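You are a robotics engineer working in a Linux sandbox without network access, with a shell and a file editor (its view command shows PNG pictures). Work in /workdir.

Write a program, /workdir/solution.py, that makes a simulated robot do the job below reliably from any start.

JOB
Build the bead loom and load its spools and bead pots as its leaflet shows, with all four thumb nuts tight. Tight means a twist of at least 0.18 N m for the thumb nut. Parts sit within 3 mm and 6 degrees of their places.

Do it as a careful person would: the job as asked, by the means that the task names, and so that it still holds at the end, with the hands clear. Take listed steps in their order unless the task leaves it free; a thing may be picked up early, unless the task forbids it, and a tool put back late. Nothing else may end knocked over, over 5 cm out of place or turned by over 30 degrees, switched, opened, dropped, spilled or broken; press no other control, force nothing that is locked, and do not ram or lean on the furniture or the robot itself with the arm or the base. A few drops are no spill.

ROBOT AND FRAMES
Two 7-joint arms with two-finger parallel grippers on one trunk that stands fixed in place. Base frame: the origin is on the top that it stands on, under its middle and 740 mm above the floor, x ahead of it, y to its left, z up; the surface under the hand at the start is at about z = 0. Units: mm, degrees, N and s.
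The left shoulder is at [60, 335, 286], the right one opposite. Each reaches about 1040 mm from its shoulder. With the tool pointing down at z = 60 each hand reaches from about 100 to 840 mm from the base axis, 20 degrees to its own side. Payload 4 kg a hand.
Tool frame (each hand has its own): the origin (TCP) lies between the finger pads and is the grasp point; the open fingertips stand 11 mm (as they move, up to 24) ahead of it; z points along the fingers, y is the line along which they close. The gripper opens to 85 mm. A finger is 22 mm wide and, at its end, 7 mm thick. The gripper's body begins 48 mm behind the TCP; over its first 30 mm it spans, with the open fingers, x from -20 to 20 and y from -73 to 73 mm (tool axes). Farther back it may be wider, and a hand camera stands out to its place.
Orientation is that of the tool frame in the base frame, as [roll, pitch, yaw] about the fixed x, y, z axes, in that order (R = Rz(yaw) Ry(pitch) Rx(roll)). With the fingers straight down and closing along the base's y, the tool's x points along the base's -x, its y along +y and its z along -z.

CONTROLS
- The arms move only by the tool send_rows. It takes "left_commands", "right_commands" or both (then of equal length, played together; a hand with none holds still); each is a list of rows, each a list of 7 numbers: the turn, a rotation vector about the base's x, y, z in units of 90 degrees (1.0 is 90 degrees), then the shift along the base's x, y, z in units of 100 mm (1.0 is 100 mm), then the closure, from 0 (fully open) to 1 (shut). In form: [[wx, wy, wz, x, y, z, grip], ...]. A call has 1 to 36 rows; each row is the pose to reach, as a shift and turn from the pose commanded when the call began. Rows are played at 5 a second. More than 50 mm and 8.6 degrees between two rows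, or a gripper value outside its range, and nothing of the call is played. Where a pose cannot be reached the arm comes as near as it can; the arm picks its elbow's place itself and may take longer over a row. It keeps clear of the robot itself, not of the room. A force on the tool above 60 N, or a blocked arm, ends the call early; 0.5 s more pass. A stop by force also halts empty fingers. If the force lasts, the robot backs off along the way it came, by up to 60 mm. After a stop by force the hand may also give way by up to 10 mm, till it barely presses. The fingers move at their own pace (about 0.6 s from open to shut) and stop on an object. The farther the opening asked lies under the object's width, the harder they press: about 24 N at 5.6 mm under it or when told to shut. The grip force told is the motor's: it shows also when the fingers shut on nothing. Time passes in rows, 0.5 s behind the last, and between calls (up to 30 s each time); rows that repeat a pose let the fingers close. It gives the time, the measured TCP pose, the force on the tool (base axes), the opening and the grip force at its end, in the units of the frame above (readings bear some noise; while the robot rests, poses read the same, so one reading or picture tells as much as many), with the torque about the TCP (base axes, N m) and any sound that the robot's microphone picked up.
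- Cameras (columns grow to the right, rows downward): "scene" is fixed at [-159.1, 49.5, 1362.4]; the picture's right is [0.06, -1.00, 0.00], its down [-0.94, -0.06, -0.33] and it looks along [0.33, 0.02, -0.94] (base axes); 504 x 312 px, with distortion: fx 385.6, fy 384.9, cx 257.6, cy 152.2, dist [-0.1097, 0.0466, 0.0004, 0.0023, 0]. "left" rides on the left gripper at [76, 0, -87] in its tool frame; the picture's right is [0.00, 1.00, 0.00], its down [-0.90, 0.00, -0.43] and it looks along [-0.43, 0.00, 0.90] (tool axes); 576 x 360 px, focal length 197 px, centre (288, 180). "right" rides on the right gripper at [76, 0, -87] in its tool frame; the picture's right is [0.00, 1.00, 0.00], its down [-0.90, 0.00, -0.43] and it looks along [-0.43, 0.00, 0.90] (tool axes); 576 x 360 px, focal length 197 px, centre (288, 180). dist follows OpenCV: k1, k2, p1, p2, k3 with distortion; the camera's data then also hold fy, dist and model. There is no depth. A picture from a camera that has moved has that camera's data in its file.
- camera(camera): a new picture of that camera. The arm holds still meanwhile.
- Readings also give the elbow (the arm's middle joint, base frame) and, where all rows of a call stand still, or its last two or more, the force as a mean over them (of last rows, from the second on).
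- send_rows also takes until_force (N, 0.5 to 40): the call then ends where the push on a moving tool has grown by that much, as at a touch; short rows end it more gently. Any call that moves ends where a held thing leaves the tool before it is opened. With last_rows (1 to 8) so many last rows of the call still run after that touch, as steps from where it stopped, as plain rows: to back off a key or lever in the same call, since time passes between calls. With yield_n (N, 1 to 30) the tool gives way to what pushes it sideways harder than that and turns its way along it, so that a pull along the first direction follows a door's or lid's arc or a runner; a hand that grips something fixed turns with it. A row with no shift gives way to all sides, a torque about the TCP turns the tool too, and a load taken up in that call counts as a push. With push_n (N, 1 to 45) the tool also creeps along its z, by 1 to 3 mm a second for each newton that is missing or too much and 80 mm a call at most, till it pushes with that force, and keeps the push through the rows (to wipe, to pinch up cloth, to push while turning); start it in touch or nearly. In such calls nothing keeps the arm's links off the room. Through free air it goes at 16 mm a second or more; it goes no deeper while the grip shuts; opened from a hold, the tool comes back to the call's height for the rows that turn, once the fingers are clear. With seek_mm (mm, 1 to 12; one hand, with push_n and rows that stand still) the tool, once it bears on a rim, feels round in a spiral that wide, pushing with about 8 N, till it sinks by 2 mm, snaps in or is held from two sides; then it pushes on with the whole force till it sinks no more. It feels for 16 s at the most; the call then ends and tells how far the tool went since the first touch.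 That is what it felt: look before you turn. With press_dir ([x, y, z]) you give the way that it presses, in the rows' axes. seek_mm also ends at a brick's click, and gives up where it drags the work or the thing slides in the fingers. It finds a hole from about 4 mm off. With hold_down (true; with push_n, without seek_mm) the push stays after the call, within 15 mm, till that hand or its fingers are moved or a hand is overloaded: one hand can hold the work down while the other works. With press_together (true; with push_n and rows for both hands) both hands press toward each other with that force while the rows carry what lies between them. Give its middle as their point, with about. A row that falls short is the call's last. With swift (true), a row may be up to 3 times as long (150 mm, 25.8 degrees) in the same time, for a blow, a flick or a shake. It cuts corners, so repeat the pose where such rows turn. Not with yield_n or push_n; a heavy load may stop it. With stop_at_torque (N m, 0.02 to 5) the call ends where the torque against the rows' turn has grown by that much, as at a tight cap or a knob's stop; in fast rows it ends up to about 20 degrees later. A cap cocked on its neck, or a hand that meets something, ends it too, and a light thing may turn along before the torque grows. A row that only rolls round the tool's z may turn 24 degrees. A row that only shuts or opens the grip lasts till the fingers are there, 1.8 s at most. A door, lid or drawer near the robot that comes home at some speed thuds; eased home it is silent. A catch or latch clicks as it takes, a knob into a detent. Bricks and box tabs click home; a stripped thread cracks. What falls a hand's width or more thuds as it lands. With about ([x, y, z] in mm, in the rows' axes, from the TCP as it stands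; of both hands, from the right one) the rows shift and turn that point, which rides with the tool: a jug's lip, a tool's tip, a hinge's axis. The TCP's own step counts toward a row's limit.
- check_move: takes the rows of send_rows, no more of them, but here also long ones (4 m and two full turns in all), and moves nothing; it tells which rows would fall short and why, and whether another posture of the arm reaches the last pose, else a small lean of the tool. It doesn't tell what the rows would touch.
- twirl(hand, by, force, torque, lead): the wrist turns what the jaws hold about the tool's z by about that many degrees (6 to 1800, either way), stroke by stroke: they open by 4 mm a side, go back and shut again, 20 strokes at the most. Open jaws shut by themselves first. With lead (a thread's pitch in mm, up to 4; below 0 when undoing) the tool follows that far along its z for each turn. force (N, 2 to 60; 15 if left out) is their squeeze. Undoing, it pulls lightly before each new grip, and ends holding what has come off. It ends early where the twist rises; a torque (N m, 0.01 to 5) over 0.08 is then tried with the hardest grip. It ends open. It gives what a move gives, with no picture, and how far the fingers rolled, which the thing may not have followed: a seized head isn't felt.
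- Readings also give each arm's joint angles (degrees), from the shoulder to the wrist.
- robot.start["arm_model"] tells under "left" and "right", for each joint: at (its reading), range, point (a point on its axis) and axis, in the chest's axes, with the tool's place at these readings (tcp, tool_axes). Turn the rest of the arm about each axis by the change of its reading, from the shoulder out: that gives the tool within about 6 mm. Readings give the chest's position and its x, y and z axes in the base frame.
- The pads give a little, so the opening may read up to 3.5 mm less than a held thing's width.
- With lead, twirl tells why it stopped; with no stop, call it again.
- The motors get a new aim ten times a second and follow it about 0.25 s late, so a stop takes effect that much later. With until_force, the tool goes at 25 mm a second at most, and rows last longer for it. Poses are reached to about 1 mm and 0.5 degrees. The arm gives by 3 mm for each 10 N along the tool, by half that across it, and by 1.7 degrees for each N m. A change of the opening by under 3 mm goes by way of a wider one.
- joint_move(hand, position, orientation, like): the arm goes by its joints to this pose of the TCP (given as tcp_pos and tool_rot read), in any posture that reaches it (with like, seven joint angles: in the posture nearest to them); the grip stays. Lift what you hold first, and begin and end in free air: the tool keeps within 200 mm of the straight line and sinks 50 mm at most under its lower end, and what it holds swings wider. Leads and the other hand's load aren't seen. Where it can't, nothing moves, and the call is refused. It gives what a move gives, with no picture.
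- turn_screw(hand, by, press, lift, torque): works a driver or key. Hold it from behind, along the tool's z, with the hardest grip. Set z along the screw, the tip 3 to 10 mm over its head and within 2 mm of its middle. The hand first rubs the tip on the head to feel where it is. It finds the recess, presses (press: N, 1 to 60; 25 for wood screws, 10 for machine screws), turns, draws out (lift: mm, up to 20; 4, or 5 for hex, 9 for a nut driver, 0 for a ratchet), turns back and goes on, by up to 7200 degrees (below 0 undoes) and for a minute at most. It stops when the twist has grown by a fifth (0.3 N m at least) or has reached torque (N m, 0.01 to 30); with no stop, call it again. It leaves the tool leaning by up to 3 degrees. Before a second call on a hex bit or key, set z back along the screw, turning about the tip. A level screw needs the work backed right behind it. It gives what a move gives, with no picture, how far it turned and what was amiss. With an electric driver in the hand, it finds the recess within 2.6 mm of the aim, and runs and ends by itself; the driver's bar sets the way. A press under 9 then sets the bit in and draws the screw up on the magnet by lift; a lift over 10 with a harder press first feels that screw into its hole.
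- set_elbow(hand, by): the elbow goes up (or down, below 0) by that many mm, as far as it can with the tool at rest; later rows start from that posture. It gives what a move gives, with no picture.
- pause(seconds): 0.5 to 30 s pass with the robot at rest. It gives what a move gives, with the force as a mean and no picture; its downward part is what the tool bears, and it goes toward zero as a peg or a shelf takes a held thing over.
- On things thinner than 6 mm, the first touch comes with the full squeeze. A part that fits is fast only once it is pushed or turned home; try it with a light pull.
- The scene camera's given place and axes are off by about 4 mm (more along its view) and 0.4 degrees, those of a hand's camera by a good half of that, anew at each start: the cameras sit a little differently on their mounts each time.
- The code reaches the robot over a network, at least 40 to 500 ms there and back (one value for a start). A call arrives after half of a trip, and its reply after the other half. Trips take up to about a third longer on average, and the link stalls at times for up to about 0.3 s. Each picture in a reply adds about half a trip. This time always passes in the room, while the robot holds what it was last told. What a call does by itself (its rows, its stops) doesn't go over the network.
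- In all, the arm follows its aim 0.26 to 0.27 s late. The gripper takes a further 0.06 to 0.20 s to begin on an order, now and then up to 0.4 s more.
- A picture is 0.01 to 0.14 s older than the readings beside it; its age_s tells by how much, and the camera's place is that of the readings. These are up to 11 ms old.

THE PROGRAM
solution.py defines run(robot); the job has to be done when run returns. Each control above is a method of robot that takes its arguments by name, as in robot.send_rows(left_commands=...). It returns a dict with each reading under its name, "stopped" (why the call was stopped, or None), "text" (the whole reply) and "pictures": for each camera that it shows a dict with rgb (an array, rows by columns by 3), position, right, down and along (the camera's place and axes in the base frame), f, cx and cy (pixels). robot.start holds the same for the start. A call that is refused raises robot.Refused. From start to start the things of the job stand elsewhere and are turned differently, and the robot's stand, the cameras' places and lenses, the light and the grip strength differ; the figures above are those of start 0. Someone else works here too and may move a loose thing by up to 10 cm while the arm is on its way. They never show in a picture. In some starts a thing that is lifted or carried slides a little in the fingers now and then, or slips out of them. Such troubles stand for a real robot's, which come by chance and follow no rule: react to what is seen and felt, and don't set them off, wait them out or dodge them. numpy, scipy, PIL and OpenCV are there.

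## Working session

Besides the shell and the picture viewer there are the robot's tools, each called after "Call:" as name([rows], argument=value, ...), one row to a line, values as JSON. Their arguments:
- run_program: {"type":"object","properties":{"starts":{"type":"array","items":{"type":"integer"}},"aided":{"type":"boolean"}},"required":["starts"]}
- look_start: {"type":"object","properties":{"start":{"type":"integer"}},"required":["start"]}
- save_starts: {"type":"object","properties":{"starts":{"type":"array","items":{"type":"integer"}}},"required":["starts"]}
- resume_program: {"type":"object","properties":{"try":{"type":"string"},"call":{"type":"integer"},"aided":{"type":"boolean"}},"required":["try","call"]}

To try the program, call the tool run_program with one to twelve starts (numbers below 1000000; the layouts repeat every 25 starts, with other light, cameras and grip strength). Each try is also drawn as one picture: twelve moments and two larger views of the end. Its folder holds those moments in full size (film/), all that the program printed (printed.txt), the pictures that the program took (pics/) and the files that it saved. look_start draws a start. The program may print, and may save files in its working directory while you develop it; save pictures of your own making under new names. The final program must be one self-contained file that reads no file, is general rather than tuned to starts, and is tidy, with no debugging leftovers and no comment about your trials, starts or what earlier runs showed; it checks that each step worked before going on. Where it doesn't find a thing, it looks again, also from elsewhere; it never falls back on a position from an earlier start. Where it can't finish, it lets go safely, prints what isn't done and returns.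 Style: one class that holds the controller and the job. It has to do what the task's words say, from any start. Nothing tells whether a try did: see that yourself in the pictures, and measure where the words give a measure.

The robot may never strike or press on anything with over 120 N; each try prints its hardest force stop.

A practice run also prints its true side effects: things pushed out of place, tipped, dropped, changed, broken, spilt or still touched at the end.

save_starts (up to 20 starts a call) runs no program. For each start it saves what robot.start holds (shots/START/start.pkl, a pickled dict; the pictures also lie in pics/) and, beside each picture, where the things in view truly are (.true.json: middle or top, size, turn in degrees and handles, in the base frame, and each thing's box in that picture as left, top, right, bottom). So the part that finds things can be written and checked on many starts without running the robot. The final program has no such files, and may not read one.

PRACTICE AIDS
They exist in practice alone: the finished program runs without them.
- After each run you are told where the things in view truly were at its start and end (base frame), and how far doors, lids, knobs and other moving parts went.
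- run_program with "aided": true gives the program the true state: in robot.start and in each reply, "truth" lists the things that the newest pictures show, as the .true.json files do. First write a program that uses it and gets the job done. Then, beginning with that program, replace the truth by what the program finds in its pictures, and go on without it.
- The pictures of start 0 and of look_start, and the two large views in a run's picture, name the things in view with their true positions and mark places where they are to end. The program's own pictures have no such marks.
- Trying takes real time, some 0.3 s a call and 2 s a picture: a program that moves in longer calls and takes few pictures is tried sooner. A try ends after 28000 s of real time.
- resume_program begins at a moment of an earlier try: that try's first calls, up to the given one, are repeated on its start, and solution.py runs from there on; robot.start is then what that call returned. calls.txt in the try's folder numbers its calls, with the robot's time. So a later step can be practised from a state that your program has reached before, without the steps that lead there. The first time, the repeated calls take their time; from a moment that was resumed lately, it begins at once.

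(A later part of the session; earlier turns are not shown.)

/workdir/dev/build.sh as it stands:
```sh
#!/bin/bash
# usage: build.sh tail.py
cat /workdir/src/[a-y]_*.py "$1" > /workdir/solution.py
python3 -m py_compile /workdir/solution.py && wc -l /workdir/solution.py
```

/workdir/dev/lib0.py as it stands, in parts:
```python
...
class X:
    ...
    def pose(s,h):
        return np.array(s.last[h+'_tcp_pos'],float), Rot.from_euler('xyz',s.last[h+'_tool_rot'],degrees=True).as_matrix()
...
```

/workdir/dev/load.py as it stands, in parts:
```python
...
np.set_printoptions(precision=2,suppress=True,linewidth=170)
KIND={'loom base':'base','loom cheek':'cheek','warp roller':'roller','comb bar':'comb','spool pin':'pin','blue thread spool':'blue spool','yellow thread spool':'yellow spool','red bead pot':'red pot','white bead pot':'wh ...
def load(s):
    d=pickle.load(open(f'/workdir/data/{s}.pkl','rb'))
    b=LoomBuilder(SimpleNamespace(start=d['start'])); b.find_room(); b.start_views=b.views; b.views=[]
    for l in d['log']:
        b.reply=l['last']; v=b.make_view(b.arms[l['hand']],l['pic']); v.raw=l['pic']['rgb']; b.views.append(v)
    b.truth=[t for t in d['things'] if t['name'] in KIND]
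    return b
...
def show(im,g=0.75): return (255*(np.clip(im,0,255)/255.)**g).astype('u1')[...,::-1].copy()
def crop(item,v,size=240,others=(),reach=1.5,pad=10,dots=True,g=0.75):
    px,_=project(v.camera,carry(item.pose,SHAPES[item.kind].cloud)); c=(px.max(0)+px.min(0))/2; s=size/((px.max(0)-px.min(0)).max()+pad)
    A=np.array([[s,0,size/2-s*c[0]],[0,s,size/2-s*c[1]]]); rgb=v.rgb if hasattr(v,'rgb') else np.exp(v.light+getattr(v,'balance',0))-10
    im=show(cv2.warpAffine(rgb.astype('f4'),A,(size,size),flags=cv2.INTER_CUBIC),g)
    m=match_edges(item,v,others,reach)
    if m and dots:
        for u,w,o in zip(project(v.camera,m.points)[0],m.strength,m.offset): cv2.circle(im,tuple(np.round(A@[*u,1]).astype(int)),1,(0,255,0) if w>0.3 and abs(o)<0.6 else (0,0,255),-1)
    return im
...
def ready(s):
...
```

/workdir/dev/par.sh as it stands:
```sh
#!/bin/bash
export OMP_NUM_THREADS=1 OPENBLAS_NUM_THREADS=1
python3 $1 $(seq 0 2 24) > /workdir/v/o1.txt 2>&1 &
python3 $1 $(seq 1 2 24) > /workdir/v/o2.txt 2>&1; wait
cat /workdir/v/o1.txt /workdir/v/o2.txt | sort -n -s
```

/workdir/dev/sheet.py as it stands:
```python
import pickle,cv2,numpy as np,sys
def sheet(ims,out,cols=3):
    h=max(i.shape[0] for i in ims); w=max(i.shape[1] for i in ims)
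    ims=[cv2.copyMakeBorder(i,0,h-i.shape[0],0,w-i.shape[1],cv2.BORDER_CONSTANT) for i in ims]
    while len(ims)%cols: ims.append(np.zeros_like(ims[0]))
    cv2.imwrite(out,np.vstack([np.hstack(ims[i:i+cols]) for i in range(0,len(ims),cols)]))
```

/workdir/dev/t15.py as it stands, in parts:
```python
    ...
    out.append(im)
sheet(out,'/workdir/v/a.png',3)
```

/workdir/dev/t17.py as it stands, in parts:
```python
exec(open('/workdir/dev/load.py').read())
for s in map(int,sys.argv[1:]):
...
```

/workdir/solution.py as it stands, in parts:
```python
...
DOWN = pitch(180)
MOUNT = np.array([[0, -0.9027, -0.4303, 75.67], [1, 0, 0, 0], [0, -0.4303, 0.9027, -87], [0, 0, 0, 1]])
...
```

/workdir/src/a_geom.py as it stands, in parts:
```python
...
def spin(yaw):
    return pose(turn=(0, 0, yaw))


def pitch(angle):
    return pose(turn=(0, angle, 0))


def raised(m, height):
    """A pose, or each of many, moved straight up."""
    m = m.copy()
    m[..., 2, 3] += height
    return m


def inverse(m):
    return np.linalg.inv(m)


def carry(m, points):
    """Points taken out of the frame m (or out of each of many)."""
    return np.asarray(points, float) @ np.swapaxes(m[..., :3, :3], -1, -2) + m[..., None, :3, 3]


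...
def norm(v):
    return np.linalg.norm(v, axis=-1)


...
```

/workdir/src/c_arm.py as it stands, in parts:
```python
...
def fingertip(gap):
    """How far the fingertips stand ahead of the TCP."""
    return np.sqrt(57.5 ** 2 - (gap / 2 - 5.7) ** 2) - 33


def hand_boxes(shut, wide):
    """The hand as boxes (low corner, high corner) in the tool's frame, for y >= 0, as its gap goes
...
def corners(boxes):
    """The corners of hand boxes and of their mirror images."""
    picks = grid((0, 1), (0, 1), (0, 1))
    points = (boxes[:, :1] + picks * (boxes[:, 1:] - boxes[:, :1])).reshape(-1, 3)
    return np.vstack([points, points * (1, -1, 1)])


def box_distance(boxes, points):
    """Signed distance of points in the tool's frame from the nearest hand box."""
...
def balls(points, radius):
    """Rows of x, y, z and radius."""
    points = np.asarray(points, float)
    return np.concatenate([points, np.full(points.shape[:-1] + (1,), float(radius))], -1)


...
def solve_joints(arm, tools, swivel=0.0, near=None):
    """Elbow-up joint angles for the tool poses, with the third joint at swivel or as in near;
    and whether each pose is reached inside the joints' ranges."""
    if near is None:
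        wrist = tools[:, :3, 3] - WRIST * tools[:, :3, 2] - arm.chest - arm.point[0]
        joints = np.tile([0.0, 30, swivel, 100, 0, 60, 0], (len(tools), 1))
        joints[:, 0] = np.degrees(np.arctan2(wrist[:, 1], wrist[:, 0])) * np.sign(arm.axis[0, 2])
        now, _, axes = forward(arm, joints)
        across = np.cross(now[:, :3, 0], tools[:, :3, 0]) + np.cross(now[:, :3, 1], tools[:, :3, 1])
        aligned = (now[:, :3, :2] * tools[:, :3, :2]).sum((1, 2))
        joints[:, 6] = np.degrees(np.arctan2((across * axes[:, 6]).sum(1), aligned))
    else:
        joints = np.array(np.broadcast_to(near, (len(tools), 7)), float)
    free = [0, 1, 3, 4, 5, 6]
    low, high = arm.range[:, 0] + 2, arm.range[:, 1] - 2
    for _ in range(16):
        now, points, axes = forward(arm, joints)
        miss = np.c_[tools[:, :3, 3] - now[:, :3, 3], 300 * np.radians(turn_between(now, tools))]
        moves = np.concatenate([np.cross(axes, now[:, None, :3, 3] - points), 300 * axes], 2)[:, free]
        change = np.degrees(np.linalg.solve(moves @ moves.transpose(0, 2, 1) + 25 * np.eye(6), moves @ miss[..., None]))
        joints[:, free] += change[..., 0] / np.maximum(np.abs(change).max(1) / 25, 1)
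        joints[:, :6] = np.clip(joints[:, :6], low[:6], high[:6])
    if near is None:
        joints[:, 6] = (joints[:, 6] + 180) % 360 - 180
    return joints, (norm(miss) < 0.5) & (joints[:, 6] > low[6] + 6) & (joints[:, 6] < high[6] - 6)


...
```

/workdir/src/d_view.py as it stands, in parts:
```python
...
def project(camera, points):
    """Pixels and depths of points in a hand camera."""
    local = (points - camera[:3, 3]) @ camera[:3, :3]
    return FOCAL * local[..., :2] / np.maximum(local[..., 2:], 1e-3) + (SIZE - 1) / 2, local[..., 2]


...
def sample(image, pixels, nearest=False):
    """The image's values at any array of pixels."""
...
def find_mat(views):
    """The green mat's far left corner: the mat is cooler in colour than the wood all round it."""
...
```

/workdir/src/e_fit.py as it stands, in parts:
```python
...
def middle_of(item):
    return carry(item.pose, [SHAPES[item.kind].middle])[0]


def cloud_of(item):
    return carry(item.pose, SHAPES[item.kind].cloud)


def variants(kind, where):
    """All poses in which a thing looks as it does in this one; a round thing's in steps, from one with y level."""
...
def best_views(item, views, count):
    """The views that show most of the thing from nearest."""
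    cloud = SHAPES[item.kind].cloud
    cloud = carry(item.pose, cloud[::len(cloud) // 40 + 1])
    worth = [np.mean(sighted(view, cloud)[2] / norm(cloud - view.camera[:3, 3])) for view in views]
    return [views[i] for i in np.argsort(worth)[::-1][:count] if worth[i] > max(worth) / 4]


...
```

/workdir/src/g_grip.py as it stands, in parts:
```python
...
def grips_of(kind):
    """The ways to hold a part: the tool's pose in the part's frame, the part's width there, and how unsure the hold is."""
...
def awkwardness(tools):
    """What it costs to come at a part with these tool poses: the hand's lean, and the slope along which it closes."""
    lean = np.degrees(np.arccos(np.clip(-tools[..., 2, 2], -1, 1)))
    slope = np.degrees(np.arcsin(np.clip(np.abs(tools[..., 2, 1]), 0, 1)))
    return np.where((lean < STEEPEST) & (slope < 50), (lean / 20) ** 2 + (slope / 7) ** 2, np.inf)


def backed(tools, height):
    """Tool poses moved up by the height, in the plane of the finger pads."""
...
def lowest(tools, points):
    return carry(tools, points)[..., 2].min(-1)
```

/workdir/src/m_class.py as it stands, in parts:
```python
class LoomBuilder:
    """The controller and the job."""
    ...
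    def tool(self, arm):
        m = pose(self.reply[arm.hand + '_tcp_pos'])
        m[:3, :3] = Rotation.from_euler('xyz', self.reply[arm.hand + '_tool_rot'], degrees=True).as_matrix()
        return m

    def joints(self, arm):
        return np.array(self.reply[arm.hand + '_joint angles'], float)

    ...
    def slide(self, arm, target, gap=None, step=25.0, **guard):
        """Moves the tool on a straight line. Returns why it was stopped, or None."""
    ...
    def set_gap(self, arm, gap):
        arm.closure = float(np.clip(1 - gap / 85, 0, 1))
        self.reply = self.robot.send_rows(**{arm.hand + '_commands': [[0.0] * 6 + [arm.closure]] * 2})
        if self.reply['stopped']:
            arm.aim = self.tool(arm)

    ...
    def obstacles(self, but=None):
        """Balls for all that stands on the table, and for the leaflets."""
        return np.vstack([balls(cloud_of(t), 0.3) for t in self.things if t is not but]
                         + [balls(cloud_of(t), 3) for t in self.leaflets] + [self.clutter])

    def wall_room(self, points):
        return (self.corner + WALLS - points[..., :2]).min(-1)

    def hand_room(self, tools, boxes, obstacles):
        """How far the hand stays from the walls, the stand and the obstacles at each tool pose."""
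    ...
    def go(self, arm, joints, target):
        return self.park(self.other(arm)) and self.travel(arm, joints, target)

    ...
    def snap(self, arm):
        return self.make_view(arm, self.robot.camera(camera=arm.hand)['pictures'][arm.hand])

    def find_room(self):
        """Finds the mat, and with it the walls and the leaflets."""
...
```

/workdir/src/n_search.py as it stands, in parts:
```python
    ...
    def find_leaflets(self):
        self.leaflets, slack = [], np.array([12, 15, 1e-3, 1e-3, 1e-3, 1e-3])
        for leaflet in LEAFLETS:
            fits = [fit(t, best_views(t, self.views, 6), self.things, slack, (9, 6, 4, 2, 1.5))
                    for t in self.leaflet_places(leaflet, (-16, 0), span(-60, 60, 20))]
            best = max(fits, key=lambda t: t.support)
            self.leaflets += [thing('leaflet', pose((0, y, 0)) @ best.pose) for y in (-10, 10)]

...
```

```bash
cd /workdir; python3 - <<'E'
def sub(f,a,b):
    s=open(f).read(); assert s.count(a)==1,(f,a,s.count(a)); open(f,'w').write(s.replace(a,b))
sub('/workdir/src/c_arm.py',"""        joints = np.tile([0.0, 30, swivel, 100, 0, 60, 0], (len(tools), 1))
""","""        joints = np.tile([0.0, 30, 0, 100, 0, 60, 0], (len(tools), 1))
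        joints[:, 2] = swivel
""")
E
time timeout 570 bash dev/par.sh dev/t17.py
```

```text
0 47s {'l': 8, 'r': 11} comb[357, 366, 10] l c9=g0+1+1 t0/0 STAGE 10s | NONE roller [[376.0, 284.0, 12.0]] 13s | nut[219, -47, 12] r c11=g1+1+9 t2/60 1s
1 33s {'l': 11, 'r': 7} cheek[74, 149, 26] r c3=g0+1+2 t15/15 7s | cheek[212, 473, 26] l c7=g0+4+2 t15/15 7s | comb[108, 23, 10] r c13=g7+3+3 t30/30 1s | pin[264, 307, 31] r c8=g0+0+0 t0/0 STAGE 2s | NONE nut [[133.0, 370.0, 8.0]] 3s
2 20s {'l': 18} NONE comb [[347.0, 785.0, 10.0]] 1s | nut[115, 254, 8] l c7=g1+4+2 t30/30 0s | pin[261, 458, 31] l c9=g0+1+0 t0/0 STAGE 2s | NONE teal pot [[582.0, 760.0, 15.0]] 2s
3 22s {'l': 14, 'r': 4} cheek[437, 444, 26] l c9=g3+3+3 t30/30 1s | NONE comb [[263.0, 103.0, 10.0]] 1s
4 31s {'l': 4, 'r': 14} cheek[83, 233, 26] r c8=g2+3+2 t30/30 1s | roller[331, 298, 12] r c3=g1+2+0 t0/0 8s | roller[372, -72, 12] r c13=g1+11+0 t15/0 10s | NONE comb [[415.0, 385.0, 9.0]] 1s
5 27s {'l': 18, 'r': 2} cheek[41, 467, 26] l c6=g2+2+2 t15/15 2s | white pot[159, 434, 15] l c13=g0+3+2 t30/30 STAGE 10s
6 19s {'l': 18, 'r': 1} nut[137, 285, 8] r c12=g1+8+3 t30/30 1s
7 72s {'l': 16, 'r': 4} roller[65, 169, 12] l c13=g6+6+1 t21/15 36s | comb[423, 153, 9] l c8=g1+5+2 t0/0 2s | nut[210, 508, 8] l c8=g1+6+1 t15/15 4s | pin[214, 224, 14] r c20=g1+2+10 t11/60 STAGE 2s
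8 30s {'l': 12, 'r': 7} cheek[186, 390, 26] l c11=g2+6+3 t30/30 2s | cheek[48, 221, 26] l c16=g3+8+4 t30/30 3s | comb[340, 383, 10] l c16=g7+6+3 t30/30 1s | nut[144, 30, 11] r c10=g1+4+5 t18/45 2s | pin[91, 117, 31] r c10=g0+1+0 t0/0 STAGE 2s | NONE nut [[75.0, 46.0, 8.0]] 3s
9 21s {'l': 17, 'r': 2} roller[528, 91, 12] l c8=g1+7+0 t15/0 4s | nut[157, 290, 8] r c6=g1+3+2 t30/30 5s | nut[145, 233, 8] l c7=g1+3+3 t30/30 3s
10 24s {'l': 7, 'r': 11} cheek[-33, 150, 26] l c6=g2+2+2 t15/15 6s | cheek[104, 29, 26] r c10=g3+3+4 t30/30 1s | roller[271, -79, 12] l c9=g1+8+0 t15/0 4s | NONE nut [[62.0, -56.0, 8.0]] 2s
11 20s {'l': 18, 'r': 1} cheek[167, 544, 26] l c6=g1+4+2 t15/15 4s | cheek[121, 18, 26] r c11=g3+4+5 t30/30 4s | cheek[139, 407, 26] l c12=g3+3+6 t30/30 2s
12 29s {'l': 12, 'r': 7} cheek[234, 461, 26] l c11=g2+1+1 t15/15 STAGE 14s | comb[59, 109, 9] r c6=g1+3+3 t0/0 1s | NONE comb [[265.0, 326.0, 9.0]] 1s
13 39s {'l': 20, 'r': 2} cheek[120, 679, 26] l c13=g3+1+1 t0/0 STAGE 5s | roller[376, 586, 12] l c12=g2+1+0 t0/0 STAGE 9s | teal pot[327, 709, 16] l c11=g1+1+1 t15/15 STAGE 5s
14 27s {'r': 10, 'l': 9} cheek[85, -63, 26] l c15=g4+2+1 t15/15 STAGE 6s | roller[371, 295, 12] l c7=g0+7+0 t0/0 9s | NONE nut [[269.0, 234.0, 8.0]] 0s
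15 48s {'l': 10, 'r': 8} cheek[73, 498, 26] l c20=g3+7+10 t45/45 11s | NONE comb [[307.0, 523.0, 10.0]] 3s | nut[125, 244, 8] r c13=g1+7+6 t45/45 5s | nut[117, 548, 8] r c16=g1+10+5 t45/45 3s | NONE nut [[66.0, 414.0, 8.0]] 3s | white pot[224, 575, 16] r c20=g1+6+5 t45/45 STAGE 2s | pin[62, 255, 31] l c17=g6+8+3 t30/30 2s
16 24s {'l': 16, 'r': 3} comb[445, 637, 10] l c9=g0+0+0 t0/0 STAGE 2s | NONE roller [[383.0, 699.0, 12.0]] 2s | comb[390, 170, 9] l c16=g7+5+4 t30/30 1s | nut[170, 382, 8] l c6=g1+3+3 t30/30 1s
17 40s {'l': 11, 'r': 7} cheek[112, 455, 26] l c7=g2+2+2 t30/30 4s | cheek[107, -52, 26] l c10=g3+3+5 t30/30 5s | cheek[192, 455, 26] l c16=g3+3+2 t30/30 STAGE 8s | roller[355, 415, 12] l c5=g1+3+1 t0/0 6s | NONE nut [[128.0, 280.0, 8.0]] 4s
18 25s {'l': 19} cheek[170, 312, 26] l c30=g7+10+5 t45/45 STAGE 6s | roller[373, 311, 12] l c9=g1+8+0 t15/0 4s | NONE pin [] 0s
19 27s {'l': 18, 'r': 2} cheek[145, 416, 26] l c15=g2+3+3 t30/30 STAGE 5s | roller[383, 212, 12] l c8=g1+7+0 t15/0 4s | nut[399, 712, 8] l c6=g2+4+1 t15/15 1s | nut[142, 296, 8] r c15=g1+8+6 t45/45 2s
20 18s {'l': 16, 'r': 2} cheek[57, 188, 26] r c8=g2+5+1 t0/0 3s | comb[148, 157, 10] l c7=g6+1+1 t15/15 3s | NONE nut [[254.0, 267.0, 12.0]] 1s
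21 24s {'r': 5, 'l': 14} cheek[100, -24, 26] l c11=g3+2+6 t30/30 1s | roller[385, 285, 12] l c14=g3+2+1 t15/15 STAGE 8s | NONE comb [[201.0, 374.0, 10.0]] 1s
22 38s {'l': 13, 'r': 5} roller[54, 484, 12] l c19=g6+12+1 t21/15 9s | nut[162, 295, 22] r c7=g1+3+3 t30/30 3s | NONE nut [[227.0, 411.0, 9.0]] 1s
23 19s {'l': 4, 'r': 15} comb[293, 375, 10] r c9=g6+2+1 t15/15 3s | comb[487, -163, 9] r c9=g6+3+0 t0/0 1s
24 35s {'r': 15, 'l': 4} cheek[138, 225, 26] r c7=g3+3+2 t15/15 1s | roller[361, 293, 12] r c5=g0+4+0 t0/0 11s | comb[344, -95, 10] r c11=g2+0+0 t0/0 STAGE 5s | NONE roller [[113.0, -1.0, 12.0]] 4s | comb[344, 375, 9] l c9=g1+7+1 t0/0 3s
real	7m10.685s
user	13m49.628s
sys	0m0.625s
```

```bash
cd /workdir; cat > dev/t18.py <<'E'
exec(open('/workdir/dev/load.py').read())
cases=[(0,'roller',376,284),(1,'nut',133,370),(2,'comb',347,785),(2,'teal pot',582,760),(3,'comb',263,103),(4,'comb',415,385),(8,'nut',75,46),(10,'nut',62,-56),(12,'comb',265,326),(14,'nut',269,234),(15,'comb',307,523),(15,'nut',66,414),(16,'roller',383,699),(17,'nut',128,280),(20,'nut',254,267),(21,'comb',201,374),(22,'nut',227,411),(24,'roller',113,-1)]
order=['cheek','roller','comb','nut','red pot','white pot','teal pot','pin','blue spool','yellow spool']
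out=[]
for s,k,x,y in cases:
    b=ready(s); b.views+=b.start_views; b.find_leaflets()
    it=min((t for t in b.things if t.kind==k),key=lambda t:norm(middle_of(t)[:2]-(x,y)))
    v=best_views(it,b.views,1)[0]; im=crop(it,v,300,pad=70,dots=False); cv2.putText(im,f'{s} {k}',(5,20),0,0.6,(0,0,255),2); out.append(im)
    b.things=[t for t in b.things if t.kind not in order or order.index(t.kind)>=order.index(k)]
    obs=b.obstacles(it); best=[]
    for g in grips_of(k):
        T=variants(k,it.pose)@g.tool; boxes=hand_boxes(g.width,min(g.width+8,85)); T=T[np.isfinite(awkwardness(T))&(lowest(T,corners(boxes))>2)]
        if len(T):
            r=np.min([b.hand_room(backed(T,h),boxes,obs) for h in (0,28,80)],0); i=r.argmax(); best.append((r[i],T[i],g,boxes))
    if not best: print(s,k,'no grips'); continue
    r,T,g,boxes=max(best,key=lambda t:t[0]); lim={}
    for name,o in [(t.kind,balls(cloud_of(t),0.3)) for t in b.things+b.leaflets if t is not it]+[('stand',b.stand+(0,0,0,18))]:
        d=min((box_distance(boxes,carry(inverse(backed(T,h)),o[:,:3]))-o[:,3]).min() for h in (0,28,80))
        if d<r+4: lim[name]=round(float(d),1)
    print(s,k,b.corner,'n',len(best),'ok',sum(t[0]>1.5 for t in best),'room',round(r,1),'tilt',round(np.degrees(np.arccos(min(1,-T[2,2])))),'g',g.cost,lim,'wall',b.wall_room(carry(T,corners(boxes))).min().round())
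sheet(out,'/workdir/v/a.png',6)
E
time python3 dev/t18.py
```

```text
0 roller [516. 408.] n 234 ok 224 room 10.5 tilt 15 g 7 {'base': 10.5} wall 56.0
1 nut [512. 508.] n 54 ok 2 room 2.1 tilt 60 g 6 {'stand': 2.1} wall 61.0
2 comb [510. 808.] n 72 ok 0 room -1.4 tilt 60 g 7 {} wall 2.0
2 teal pot [510. 808.] n 64 ok 0 room -0.1 tilt 15 g 1 {'leaflet': -9.6} wall 3.0
3 comb [510. 460.] n 72 ok 0 room -1.7 tilt 15 g 7 {'base': -1.7, 'rack': 1.6} wall 337.0
4 comb [510. 412.] n 72 ok 0 room -0.7 tilt 60 g 7 {} wall 2.0
8 nut [458. 414.] n 54 ok 0 room -5.5 tilt 45 g 6 {'pin': -5.4, 'stand': -5.5} wall 230.0
10 nut [456. 412.] n 54 ok 0 room -3.4 tilt 60 g 6 {'white pot': -3.4, 'stand': -3.1} wall 483.0
12 comb [506. 514.] n 72 ok 0 room -3.3 tilt 0 g 7 {'base': -3.3} wall 139.0
14 nut [508. 410.] n 24 ok 4 room 8.0 tilt 7 g 7 {'base': 8.0} wall 147.0
15 comb [458. 556.] n 72 ok 14 room 2.9 tilt 45 g 7 {'white pot': 4.7} wall 6.0
15 nut [458. 556.] n 54 ok 4 room 2.3 tilt 60 g 6 {'stand': 2.3} wall 22.0
16 roller [512. 710.] n 234 ok 0 room -4.4 tilt 33 g 7 {} wall -1.0
17 nut [458. 508.] n 54 ok 0 room -0.4 tilt 60 g 6 {'rack': -0.4, 'stand': 2.6} wall 223.0
20 nut [508. 710.] n 154 ok 57 room 9.5 tilt 31 g 6 {'base': 9.5, 'stand': 11.4} wall 381.0
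21 comb [510. 410.] n 72 ok 0 room -0.2 tilt 0 g 1 {'stand': -18.4} wall 3.0
22 nut [460. 660.] n 32 ok 12 room 12.3 tilt 3 g 2 {'base': 13.7, 'rack': 12.3} wall 217.0
24 roller [508. 410.] n 234 ok 2 room 2.0 tilt 61 g 7 {'stand': 2.0} wall 451.0
real	1m23.007s
user	1m21.479s
sys	0m0.609s
```

View /workdir/v/a.png

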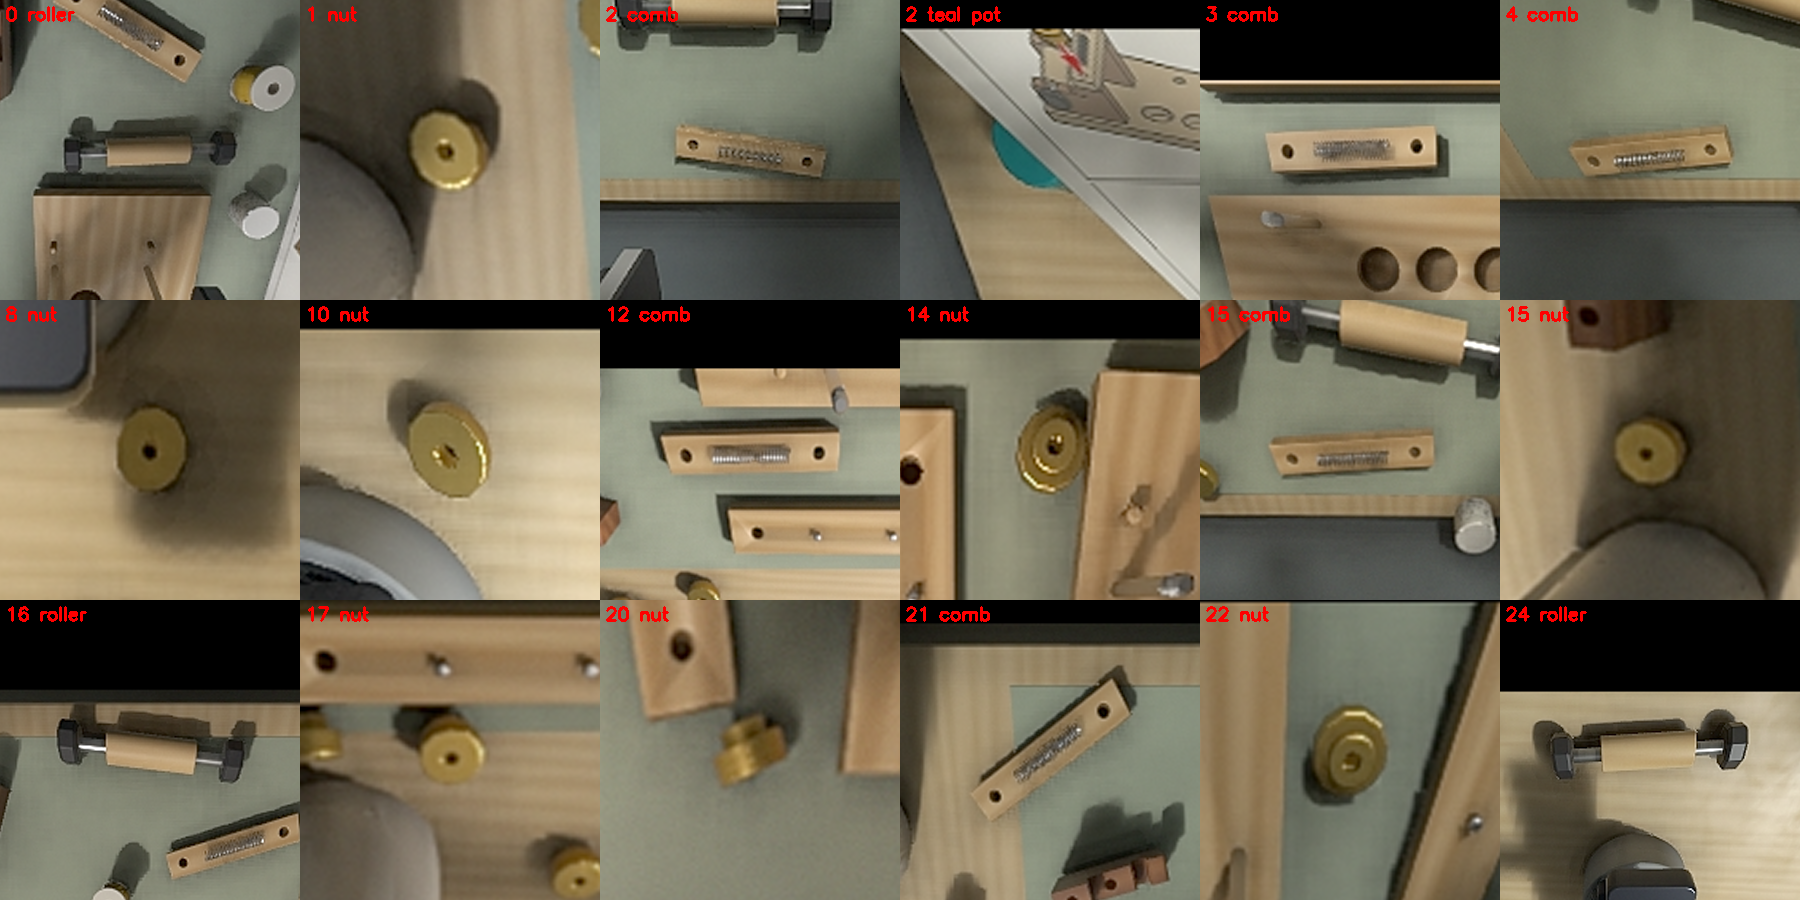

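```bash
cd /workdir; cat dev/lib0.py | head -60; cat > dev/t19.py <<'E'
exec(open('/workdir/dev/load.py').read())
L=pickle.load(open('/workdir/runs/014_start1/log.pkl','rb'))
out=[]
for e in L:
    if not e['tag']: continue
    p=e['pic']; cam=np.eye(4); cam[:3,:3]=np.array([p['right'],p['down'],p['along']]).T; cam[:3,3]=p['position']
    l=e['last']; T=pose(l['left_tcp_pos']); T[:3,:3]=Rotation.from_euler('xyz',l['left_tool_rot'],degrees=True).as_matrix(); g=l['left_finger_gap']
    eye=carry(inverse(T),[cam[:3,3]])[0]; print(e['tag'],g,eye)
    if abs(eye[0])<abs(eye[1]): continue
    S=4; yy,zz=np.meshgrid(np.arange(-90,90,1/S),np.arange(-150,35,1/S))
    P=carry(T,np.stack([np.full(yy.shape,np.sign(eye[0])*15),yy,zz],-1).reshape(-1,3)).reshape(*yy.shape,3)
    im=show(sample(p['rgb'].astype('f4'),project(cam,P)[0]),0.5)
    for lo,hi in hand_boxes(g,g)[:5]:
        for s in (1,-1): cv2.rectangle(im,(int((s*lo[1]+90)*S),int((lo[2]+150)*S)),(int((s*hi[1]+90)*S),int((hi[2]+150)*S)),(0,0,255),1)
    out.append(im)
sheet(out,'/workdir/v/a.png',3)
E
python3 dev/t19.py
```

```text
import numpy as np, pickle, time
from scipy.spatial.transform import Rotation as Rot
def Rz(a): return Rot.from_euler('z',a,degrees=True).as_matrix()
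def Ry(a): return Rot.from_euler('y',a,degrees=True).as_matrix()
def Rx(a): return Rot.from_euler('x',a,degrees=True).as_matrix()
DOWN=np.diag([-1.,1.,-1.])
class X:
    def __init__(s,robot):
        s.r=robot; s.last=robot.start; s.g={'left':0.,'right':0.}; s.log=[]
    def pose(s,h):
        return np.array(s.last[h+'_tcp_pos'],float), Rot.from_euler('xyz',s.last[h+'_tool_rot'],degrees=True).as_matrix()
    def upd(s,o):
        if 'left_tcp_pos' in o: s.last=o
        return o
    def move(s,h,p=None,R=None,g=None,step=45,rstep=8,**kw):
        p0,R0=s.pose(h)
        p=p0 if p is None else np.array(p,float); R=R0 if R is None else R
        if g is not None: s.g[h]=g
        w=Rot.from_matrix(R@R0.T).as_rotvec(degrees=True); d=p-p0
        n=int(max(1,np.ceil(np.linalg.norm(d)/step),np.ceil(np.linalg.norm(w)/rstep)))
        m=min(n,36)
        rows=[[*(w*i/n/90),*(d*i/n/100),s.g[h]] for i in range(1,m+1)]
        o=s.upd(s.r.send_rows(**{h+'_commands':[[float(v) for v in r] for r in rows]},**kw))
        if o['stopped']: print('STOP',o['stopped'])
        elif m<n: return s.move(h,p,R,g,step,rstep,**kw)
        return o
    def pic(s,c,tag=''):
        o=s.r.camera(camera=c)
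        s.log.append(dict(tag=tag,cam=c,pic=o['pictures'][c],last={k:v for k,v in s.last.items() if k!='pictures'},truth=o.get('truth')))
        return o
    def save(s):
        pickle.dump(s.log,open('log.pkl','wb'))
0,0 85.3 [   0.97 -280.    -49.5 ]
-90,0 85.3 [-280.09    0.46  -49.51]
-90,0.55 38.4 [-280.09    0.46  -49.41]
-90,1 0.0 [-280.09    0.46  -49.51]
-180,1 0.0 [ -0.4 279.6 -49.4]
-180,0.55 38.4 [ -0.4 279.6 -49.4]
```

View /workdir/v/a.png

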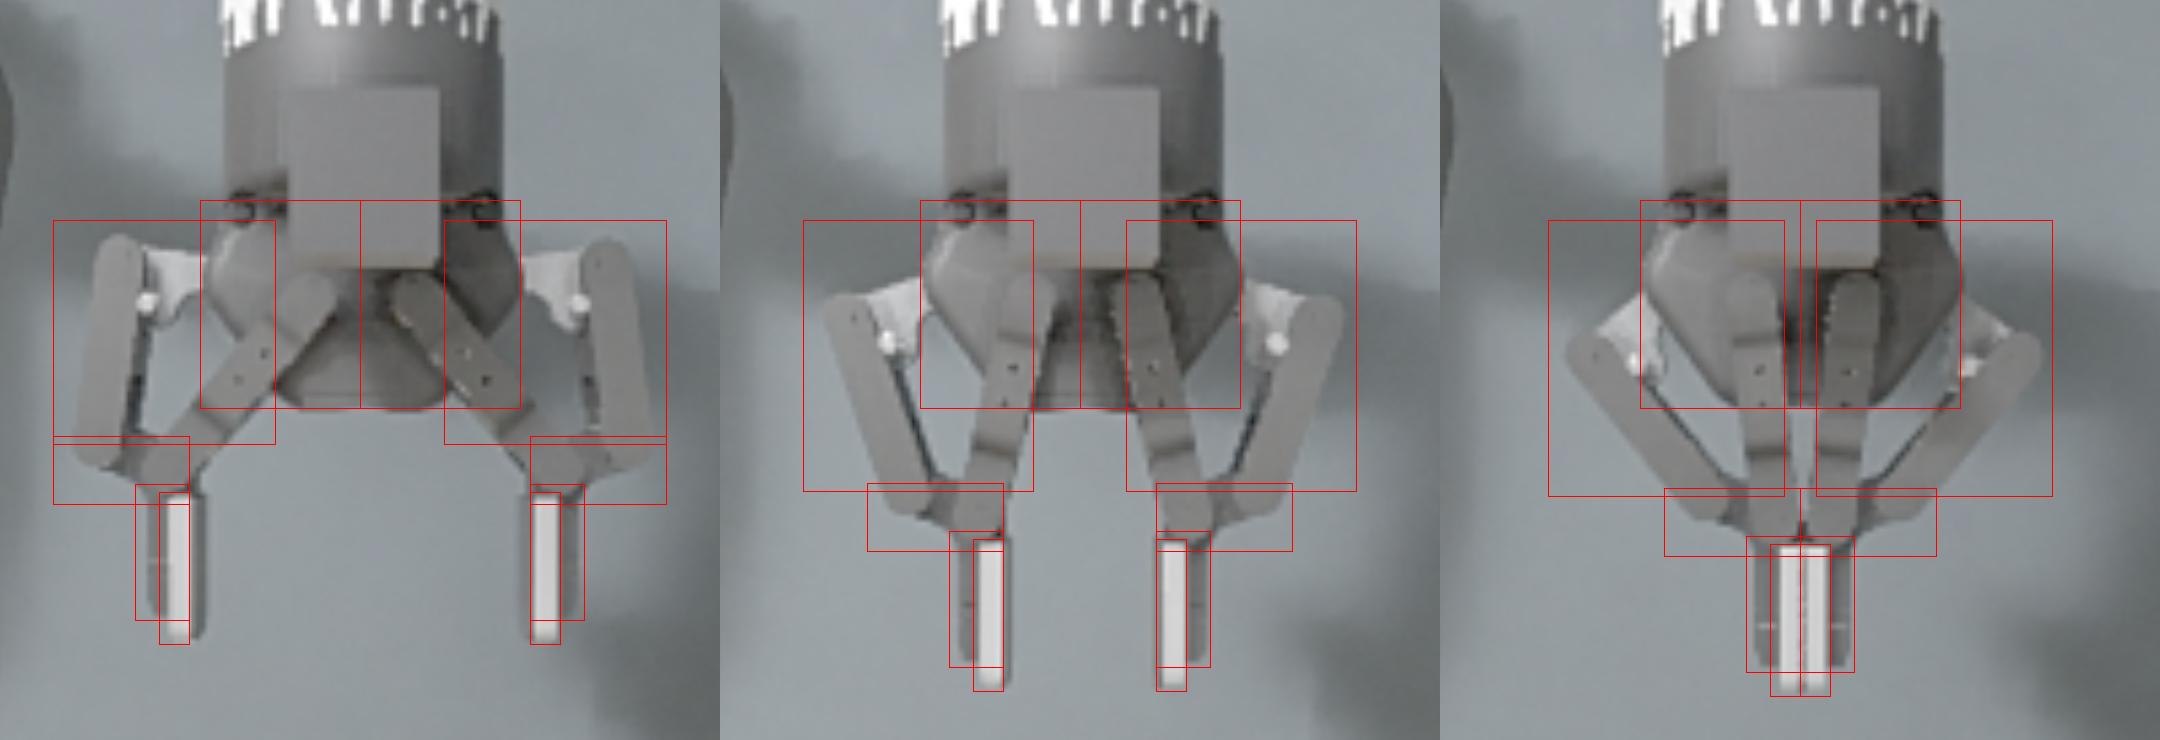

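```bash
cd /workdir; cat > dev/t20.py <<'E'
exec(open('/workdir/dev/load.py').read())
for s in map(int,sys.argv[1:]):
    b=ready(s); t=time.time(); c=find_mat(b.views+b.start_views); print(s,b.corner,c,round(time.time()-t,1),end=' | ')
    if s==3: print([ (t.kind,t.pose[:3,3],np.degrees(np.arctan2(t.pose[1,0],t.pose[0,0]))) for t in b.things if t.kind=='comb'])
    print()
E
bash dev/par.sh dev/t20.py
cat > dev/e8.py <<'E'

def run(robot):
    np.set_printoptions(precision=1,suppress=True,linewidth=200)
    b=LoomBuilder(robot); b.find_room(); L,R=b.arms['left'],b.arms['right']; print(b.corner)
    def goto(arm,T,sw=0):
        q,ok=solve_joints(arm,T[None],sw)
        r=ok[0] and b.go(arm,q[0],T)
        if not r: print('cannot',arm.hand,T[:3,3],ok)
        return r
    for arm,c,az,tilt in [(L,(60,335),0,45),(L,(60,335),0,56),(L,(60,335),-50,56),(R,(60,335),-50,45),(R,(60,335),-50,56),(R,(60,335),-50,25),(L,(0,0),35,0),(L,(0,0),35,30),(L,(0,0),35,56),(L,(0,0),0,45),(R,(0,0),-40,45)]:
        F=pose((*c,0),(0,0,az)); O=pitch(tilt)@spin(180)@DOWN
        T=lambda d,z: F@pose((d,0,z))@O
        if not goto(arm,T(200,230)): continue
        ds=np.arange(150,45,-3.); rows=[[0,0,0,*map(float,(T(d,25)-arm.aim)[:3,3]/100),0.55] for d in ds]
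        o=robot.check_move(**{arm.hand+'_commands':rows})
        print(arm.hand,c,az,tilt,'cam up',(T(0,0)@MOUNT)[2,3].round(),'|',' '.join(l for l in o['text'].split('\n') if not l.startswith(('left_','right_','chest','clock')))[:330])
    y=b.corner[1]
    for gap,lean in ((28,0),(28,20),(85,0)):
        T=pose((380,y-90,170),(lean,0,0))@DOWN; goto(L,T); b.set_gap(L,gap)
        s=b.slide(L,pose((0,110,0))@T,step=4,until_force=2.5); print(gap,lean,s,b.tool(L)[:3,3],b.reply['left_wrist_force'],b.reply['left_wrist_torque']); b.slide(L,T)
    comb=[t for t in robot.start['truth'] if t['name']=='comb bar']; print([(t['centre'],t['yaw']) for t in comb])
E
bash dev/build.sh dev/e8.py
```

```text
0 [516. 408.] [510. 410.] 0.6 | 

1 [512. 508.] [510. 510.] 0.6 | 
2 [510. 808.] [510. 810.] 0.4 | 
3 [510. 460.] [510. 460.] 0.5 | [('comb', array([263.38, 102.6 ,   0.  ]), np.float64(1.9439099143129057)), ('comb', array([433.38, -77.18,  -0.  ]), np.float64(154.81290742617716))]
4 [510. 412.] [510. 410.] 0.5 | 
5 [508. 612.] [510. 610.] 0.5 | 
6 [508. 710.] [510. 710.] 0.5 | 
7 [458. 658.] [460. 660.] 0.5 | 
8 [458. 414.] [460. 410.] 0.5 | 
9 [510. 710.] [508. 710.] 0.5 | 
10 [456. 412.] [460. 410.] 0.5 | 
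11 [510. 610.] [510. 610.] 0.5 | 
12 [506. 514.] [510. 510.] 0.6 | 
13 [506. 710.] [510. 710.] 0.4 | 
14 [508. 410.] [510. 410.] 0.5 | 
15 [458. 556.] [460. 560.] 0.5 | 
16 [512. 710.] [510. 710.] 0.4 | 
17 [458. 508.] [460. 510.] 0.6 | 
18 [510. 812.] [508. 810.] 0.4 | 
19 [510. 706.] [508. 710.] 0.5 | 
20 [508. 710.] [508. 710.] 0.5 | 
21 [510. 410.] [510. 410.] 0.6 | 
22 [460. 660.] [460. 660.] 0.5 | 
23 [508. 412.] [510. 410.] 0.5 | 
24 [508. 410.] [510. 410.] 0.5 | 
1471 /workdir/solution.py
```

```bash
cd /workdir; cat >> dev/e8.py <<'E'
    T=pose((263.4,102.6,37.8),(0,0,91.9))@DOWN
    goto(L,raised(T,140)); b.set_gap(L,16); print(b.slide(L,T,until_force=5),b.tool(L)[:3,3]); b.snap(L)
    b.set_gap(L,0); print('gap',b.gap(L),b.reply['left_grasp_force']); print(b.slide(L,raised(T,30)),b.gap(L)); b.snap(L)
    print(b.slide(L,raised(T,-2),until_force=4),b.tool(L)[:3,3]); b.set_gap(L,16); b.slide(L,raised(T,60))
    b.set_gap(L,0); print('top',b.slide(L,raised(T,-3),step=3,until_force=4),b.tool(L)[:3,3]-(0,0,fingertip(0)))
    print(b.slide(L,raised(T,60)))
E
bash dev/build.sh dev/e8.py
```

```text
1477 /workdir/solution.py
```

Call:
run_program(starts=[3], aided=true)

```text
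start 3: the program ran to its end; ended at 169 s after 57 calls; force stops 0; side effects: none; picture: runs/019_start3/film.png
truly, at the start (base frame, mm): loom base middle [359.0, 155.0, 47.0], turned -90.0 degrees; loom cheek middle [100.0, 162.0, 26.0], turned -92.0 degrees; loom cheek middle [436.0, 444.0, 26.0], turned -156.0 degrees; loom cheek middle [156.0, 91.0, 26.0], turned -134.0 degrees; loom cheek middle [64.0, 75.0, 26.0], turned 177.0 degrees; warp roller middle [358.0, 391.0, 12.0], turned 9.0 degrees; comb bar middle [264.0, 103.0, 10.0], turned -178.0 degrees; warp roller middle [224.0, -99.0, 12.0], turned -97.0 degrees; comb bar middle [433.0, -77.0, 10.0], turned -25.0 degrees; spool pin middle [168.0, -29.0, 31.0], turned -74.0 degrees; blue thread spool middle [359.0, -100.0, 18.0], turned -48.0 degrees; yellow thread spool middle [463.0, 290.0, 18.0], turned -102.0 degrees; red bead pot middle [256.0, -36.0, 16.0], turned 117.0 degrees; white bead pot middle [451.0, 389.0, 16.0], turned 177.0 degrees; teal bead pot middle [462.0, 225.0, 16.0], turned -60.0 degrees; thumb nut middle [246.0, 366.0, 8.0], turned -95.0 degrees
truly, at the end (base frame, mm): loom base middle [359.0, 155.0, 47.0], turned -90.0 degrees; loom cheek middle [100.0, 162.0, 26.0], turned -92.0 degrees; loom cheek middle [436.0, 444.0, 26.0], turned -156.0 degrees; loom cheek middle [156.0, 91.0, 26.0], turned -134.0 degrees; loom cheek middle [64.0, 75.0, 26.0], turned 177.0 degrees; warp roller middle [358.0, 391.0, 12.0], turned 9.0 degrees; comb bar middle [262.0, 102.0, 10.0], turned -178.0 degrees; warp roller middle [224.0, -99.0, 12.0], turned -97.0 degrees; comb bar middle [433.0, -77.0, 10.0], turned -25.0 degrees; blue thread spool middle [359.0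, -100.0, 18.0], turned -48.0 degrees; yellow thread spool middle [463.0, 290.0, 18.0], turned -102.0 degrees; red bead pot middle [256.0, -36.0, 16.0], turned 117.0 degrees; white bead pot middle [451.0, 389.0, 16.0], turned 177.0 degrees; teal bead pot middle [462.0, 225.0, 16.0], turned -60.0 degrees; thumb nut middle [246.0, 366.0, 8.0], turned -95.0 degrees; thumb nut middle [307.0, -34.0, 8.0], turned 160.0 degrees
y row is in reach
right (60, 335) -50 45 cam up 8.0 | every row is in reach
right (60, 335) -50 56 cam up -14.0 | every row is in reach
right (60, 335) -50 25 cam up 47.0 | right hand would fall short: row 28, 29, 30, 31, 32, 33, 34, 35 (row 28: the arm would meet the robot's body; short by 3.0 mm and 0.0 degrees; no clear posture reaches the last pose from here; it does with the tool turned by [11.0, 10.0, 0.0] degrees about the base axes)
left (0, 0) 35 0 cam up 87.0 | left hand would fall short: row 29, 30, 31, 32, 33, 34, 35 (row 29: the arm would meet the robot's body; short by 5.0 mm and 0.0 degrees; no clear posture reaches the last pose from here; it does with the tool turned by [-9.0, 12.0, 0.0] degrees about the base axes)
left (0, 0) 35 30 cam up 38.0 | every row is in reach
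left (0, 0) 35 56 cam up -14.0 | every row is in reach
left (0, 0) 0 45 cam up 8.0 | every row is in reach
right (0, 0) -40 45 cam up 8.0 | right hand would fall short: row 13, 14, 15, 16, 17, 18, 19, 20, 21, 22, 23, 24, 25, 26, 27, 28, 29, 30, 31, 32, 33, 34, 35 (row 13: joint 4 at its end (1 is at the shoulder); short by 5.0 mm and 0.0 degrees; no clear posture reaches the last pose from here; it does with the tool turned by [-13.0, -3.0, 8.0] degrees about the ba
cannot left [380. 370. 170.] [False]
28 0 stopped in row 29 (left hand): the force on the tool changed by as much as was asked; the commanded pose now lies on the row's line, as far along as the tool got [378.7 455.8 284.5] [-0.1, -2.6, 1.5] [0.22, -0.05, 0.03]
28 20 stopped in row 25 (left hand): the force on the tool changed by as much as was asked; the commanded pose now lies on the row's line, as far along as the tool got [380.6 462.5 170.7] [0.5, -0.9, 0.3] [0.07, -0.04, -0.03]
cannot left [380. 370. 170.] [False]
85 0 stopped in row 18 (left hand): the force on the tool changed by as much as was asked; the commanded pose now lies on the row's line, as far along as the tool got [379.2 432.6 169.9] [-0.4, -1.9, 1.6] [0.14, -0.03, 0.0]
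[([264.0, 103.0, 10.0], -178.0), ([433.0, -77.0, 10.0], -25.0)]
None [262.3 102.4  40. ]
gap 7.3 35.7
None 7.3
stopped in row 3 (left hand): the force on the tool changed by as much as was asked; the commanded pose now lies on the row's line, as far along as the tool got [262.  101.8  40.2]
top stopped in row 20 (left hand): the force on the tool changed by as much as was asked; the commanded pose now lies on the row's line, as far along as the tool got [264.9 102.1  18.8]
None
```

```bash
cd /workdir; head -c 1200 runs/019_start3/printed.txt; tail -22 runs/019_start3/calls.txt; ls runs/019_start3/pics; cat runs/019_start3/pics/*left.json | head -30; grep -n -A3 -E "^\(array" runs/011_start1/printed.txt | cut -c1-140 | head -40
```

```text
[512. 460.]
left (60, 335) 0 45 cam up 8.0 | every row is in reach
left (60, 335) 0 56 cam up -14.0 | every row is in reach
left (60, 335) -50 56 cam up -14.0 | every row is in reach
right (60, 335) -50 45 cam up 8.0 | every row is in reach
right (60, 335) -50 56 cam up -14.0 | every row is in reach
right (60, 335) -50 25 cam up 47.0 | right hand would fall short: row 28, 29, 30, 31, 32, 33, 34, 35 (row 28: the arm would meet the robot's body; short by 3.0 mm and 0.0 degrees; no clear posture reaches the last pose from here; it does with the tool turned by [11.0, 10.0, 0.0] degrees about the base axes)
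left (0, 0) 35 0 cam up 87.0 | left hand would fall short: row 29, 30, 31, 32, 33, 34, 35 (row 29: the arm would meet the robot's body; short by 5.0 mm and 0.0 degrees; no clear posture reaches the last pose from here; it does with the tool turned by [-9.0, 12.0, 0.0] degrees about the base axes)
left (0, 0) 35 30 cam up 38.0 | every row is in reach
left (0, 0) 35 56 cam up -14.0 | every row is in reach
left (0, 0) 0 45 cam up 8.0 | every row is in reach
right (0, 0) -40 45 cam up 8.0 | right hand would fall short: row 13, 14, 15, 16, 17, 18, 19, 20, 21, 22, 23, 24, 25, 26, 27, 28, 236 102.8 s joint_move
37 105.2 s joint_move
38 120.2 s joint_move
39 121.3 s send_rows
40 127.0 s send_rows
41 128.9 s send_rows
42 130.6 s send_rows
43 134.9 s send_rows
44 136.5 s send_rows
45 144.2 s joint_move
46 145.8 s send_rows
47 152.5 s send_rows
48 152.7 s camera
49 154.3 s send_rows
50 155.8 s send_rows
51 155.9 s camera
52 158.3 s send_rows
53 159.8 s send_rows
54 161.5 s send_rows
55 162.7 s send_rows
56 167.5 s send_rows
57 169.1 s send_rows
000_left.json
000_left.png
000_right.json
000_right.png
000_scene.json
000_scene.png
065_left.json
065_left.png
068_left.json
068_left.png
{"position": [298.4, 395.5, 460.8], "right": [-0.0018, 1.0, -0.001], "down": [0.9025, 0.0021, 0.4307], "along": [0.4307, -0.0001, -0.9025], "f": 196.6, "cx": 288.0, "cy": 180.0, "age_s": 0.021}{"position": [266.3, 27.5, 127.5], "right": [-0.9994, -0.0358, 0.0033], "down": [-0.0309, 0.9037, 0.427], "along": [-0.0182, 0.4267, -0.9042], "f": 196.6, "cx": 288.0, "cy": 180.0, "age_s": 0.028}{"position": [266.6, 27.9, 156.5], "right": [-0.9994, -0.0358, 0.003], "down": [-0.0311, 0.9037, 0.427], "along": [-0.0181, 0.4266, -0.9042], "f": 196.6, "cx": 288.0, "cy": 180.0, "age_s": 0.027}1:(array([-0.1,  1.3,  0.2]),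 array([-0.  ,  0.14,  0.1 ]))
2:(array([-0.3, -0.3,  0.1]), array([-0.  ,  0.14,  0.1 ]))
3:(array([ 0.3, -0.5, -0.8]), array([ 0.  ,  0.14, -0.4 ]))
4-down 168.1 [485.3, 222.5, 37.2] [-179.9, -0.1, 134.6] F [-1.3, -0.7, -0.6] [0.01, 0.0, -0.01] gap 43.8 0.1 q3 1.3 -147.1 []
5-grip 169.5 [485.4, 222.5, 37.4] [-179.9, 0.0, 134.6] F [-0.6, 0.3, 0.3] [0.0, -0.01, -0.01] gap 28.0 21.6 q3 1.3 -147.1 []
6-lift 172.7 [486.2, 221.7, 190.3] [180.0, 0.1, 135.1] F [0.1, 0.9, -0.7] [0.0, -0.01, 0.01] gap 28.0 22.1 q3 3.7 -147.4 []
7:(array([ 0.6,  0.3, -0.9]), array([-0.4,  0.2, -0.2]))
8:(array([-0.8, -0.1,  0.1]), array([-0. , -0.1, -0.2]))
9-ins 181.7 [333.5, 165.1, 42.9] [-179.9, 0.2, 90.2] F [-2.4, -2.2, -0.4] [-0.06, 0.03, -0.02] gap 28.0 21.9 q3 0.0 -120.2 []
10:(array([ 0.5,  0.1, -1.1]), array([-0.2,  0.1,  0.2]))
11-rel 183.1 [334.2, 165.6, 42.6] [179.8, -0.2, 90.2] F [-0.9, -0.2, 0.5] [0.01, 0.0, 0.01] gap 40.0 0.0 q3 0.8 -120.8 []
12:(array([-0.7,  0.8, -0.9]), array([-0. , -0.4, -0.3]))
13:(array([ 0.4, -1.4, -0.4]), array([ 0. , -0.3,  0.2]))
14:(array([ 0.3, -0.2,  1. ]), array([ 0. ,  0.4, -0.3]))
15-down 194.4 [473.3, 120.8, 40.5] [-179.6, 0.0, 89.7] F [0.5, -1.4, -0.3] [0.02, -0.03, -0.04] gap 32.0 0.0 q3 1.7 -114.4 []
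16-grip 196.0 [473.2, 120.9, 40.4] [-179.6, 0.0, 89.7] F [0.9, -0.3, -0.4] [-0.03, 0.01, 0.02] gap 15.8 21.6 q3 1.7 -114.4 []
17-lift 199.1 [473.8, 120.7, 190.8] [180.0, 0.1, 90.2] F [0.0, 0.9, 0.1] [0.0, 0.0, 0.0] gap 0.1 17.3 q3 2.0 -115.7 ['stopped in row 10 (lef
18:(array([-0.3, -1.9, -0.9]), array([ 0.1,  0.2, -0.1]))
19:(array([-0.4, -0.6,  0.4]), array([ 0.1,  0.1, -0.1]))
20-ins 207.6 [409.3, 234.9, 42.0] [179.7, 0.1, 89.9] F [0.7, 1.0, 4.4] [0.04, -0.02, 0.02] gap 0.1 11.9 q3 1.4 -102.9 []
21:(array([ 0.3,  1.9, -0.5]), array([-0.1, -0.3, -0.1]))
22-rel 209.6 [409.1, 235.0, 42.0] [179.8, 0.1, 89.9] F [-0.7, 0.2, 0.9] [0.01, -0.04, -0.04] gap 28.1 0.2 q3 1.4 -102.8 []
23:(array([-1.2,  0.5,  0.4]), array([-0.21,  0.21,  0.3 ]))
24:(array([ 0. ,  1. , -1.1]), array([-0.  , -0.42, -0.2 ]))
25:(array([ 0.6, -0.7,  0.6]), array([-0.14,  0.28,  0.3 ]))
26-down 222.3 [467.6, 163.3, 40.6] [-179.7, -0.1, 135.3] F [0.0, 0.3, 0.0] [0.01, 0.01, 0.04] gap 42.6 0.1 q3 1.8 -155.0 []
27-grip 223.7 [467.6, 163.3, 40.5] [-179.7, -0.1, 135.3] F [0.4, 0.4, 0.1] [-0.04, 0.02, 0.0] gap 26.7 21.6 q3 1.8 -155.0 []
28-lift 226.9 [466.5, 163.5, 190.4] [179.7, 0.0, 134.7] F [0.7, -0.7, -0.2] [-0.03, -0.02, 0.02] gap 26.7 21.8 q3 1.6 -156.5 []
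29:(array([-0.3,  0.2,  0.2]), array([-0.1, -0. ,  0.1]))
30:(array([-0.2,  0.1,  0.3]), array([-0.1, -0. ,  0.1]))
31-ins 237.4 [410.5, 233.3, 61.3] [-179.7, -0.2, 90.1] F [-0.3, 0.0, 0.0] [0.01, -0.01, -0.02] gap 26.7 22.3 q3 1.1 -104.3 []
32:(array([ 1.5,  0.3, -3.7]), array([0.2, 0.3, 0.1]))
33-rel 238.8 [410.8, 233.0, 61.8] [-179.7, -0.2, 89.7] F [-0.3, -0.2, -1.1] [0.0, -0.01, -0.02] gap 38.6 0.1 q3 1.1 -104.1 []
```

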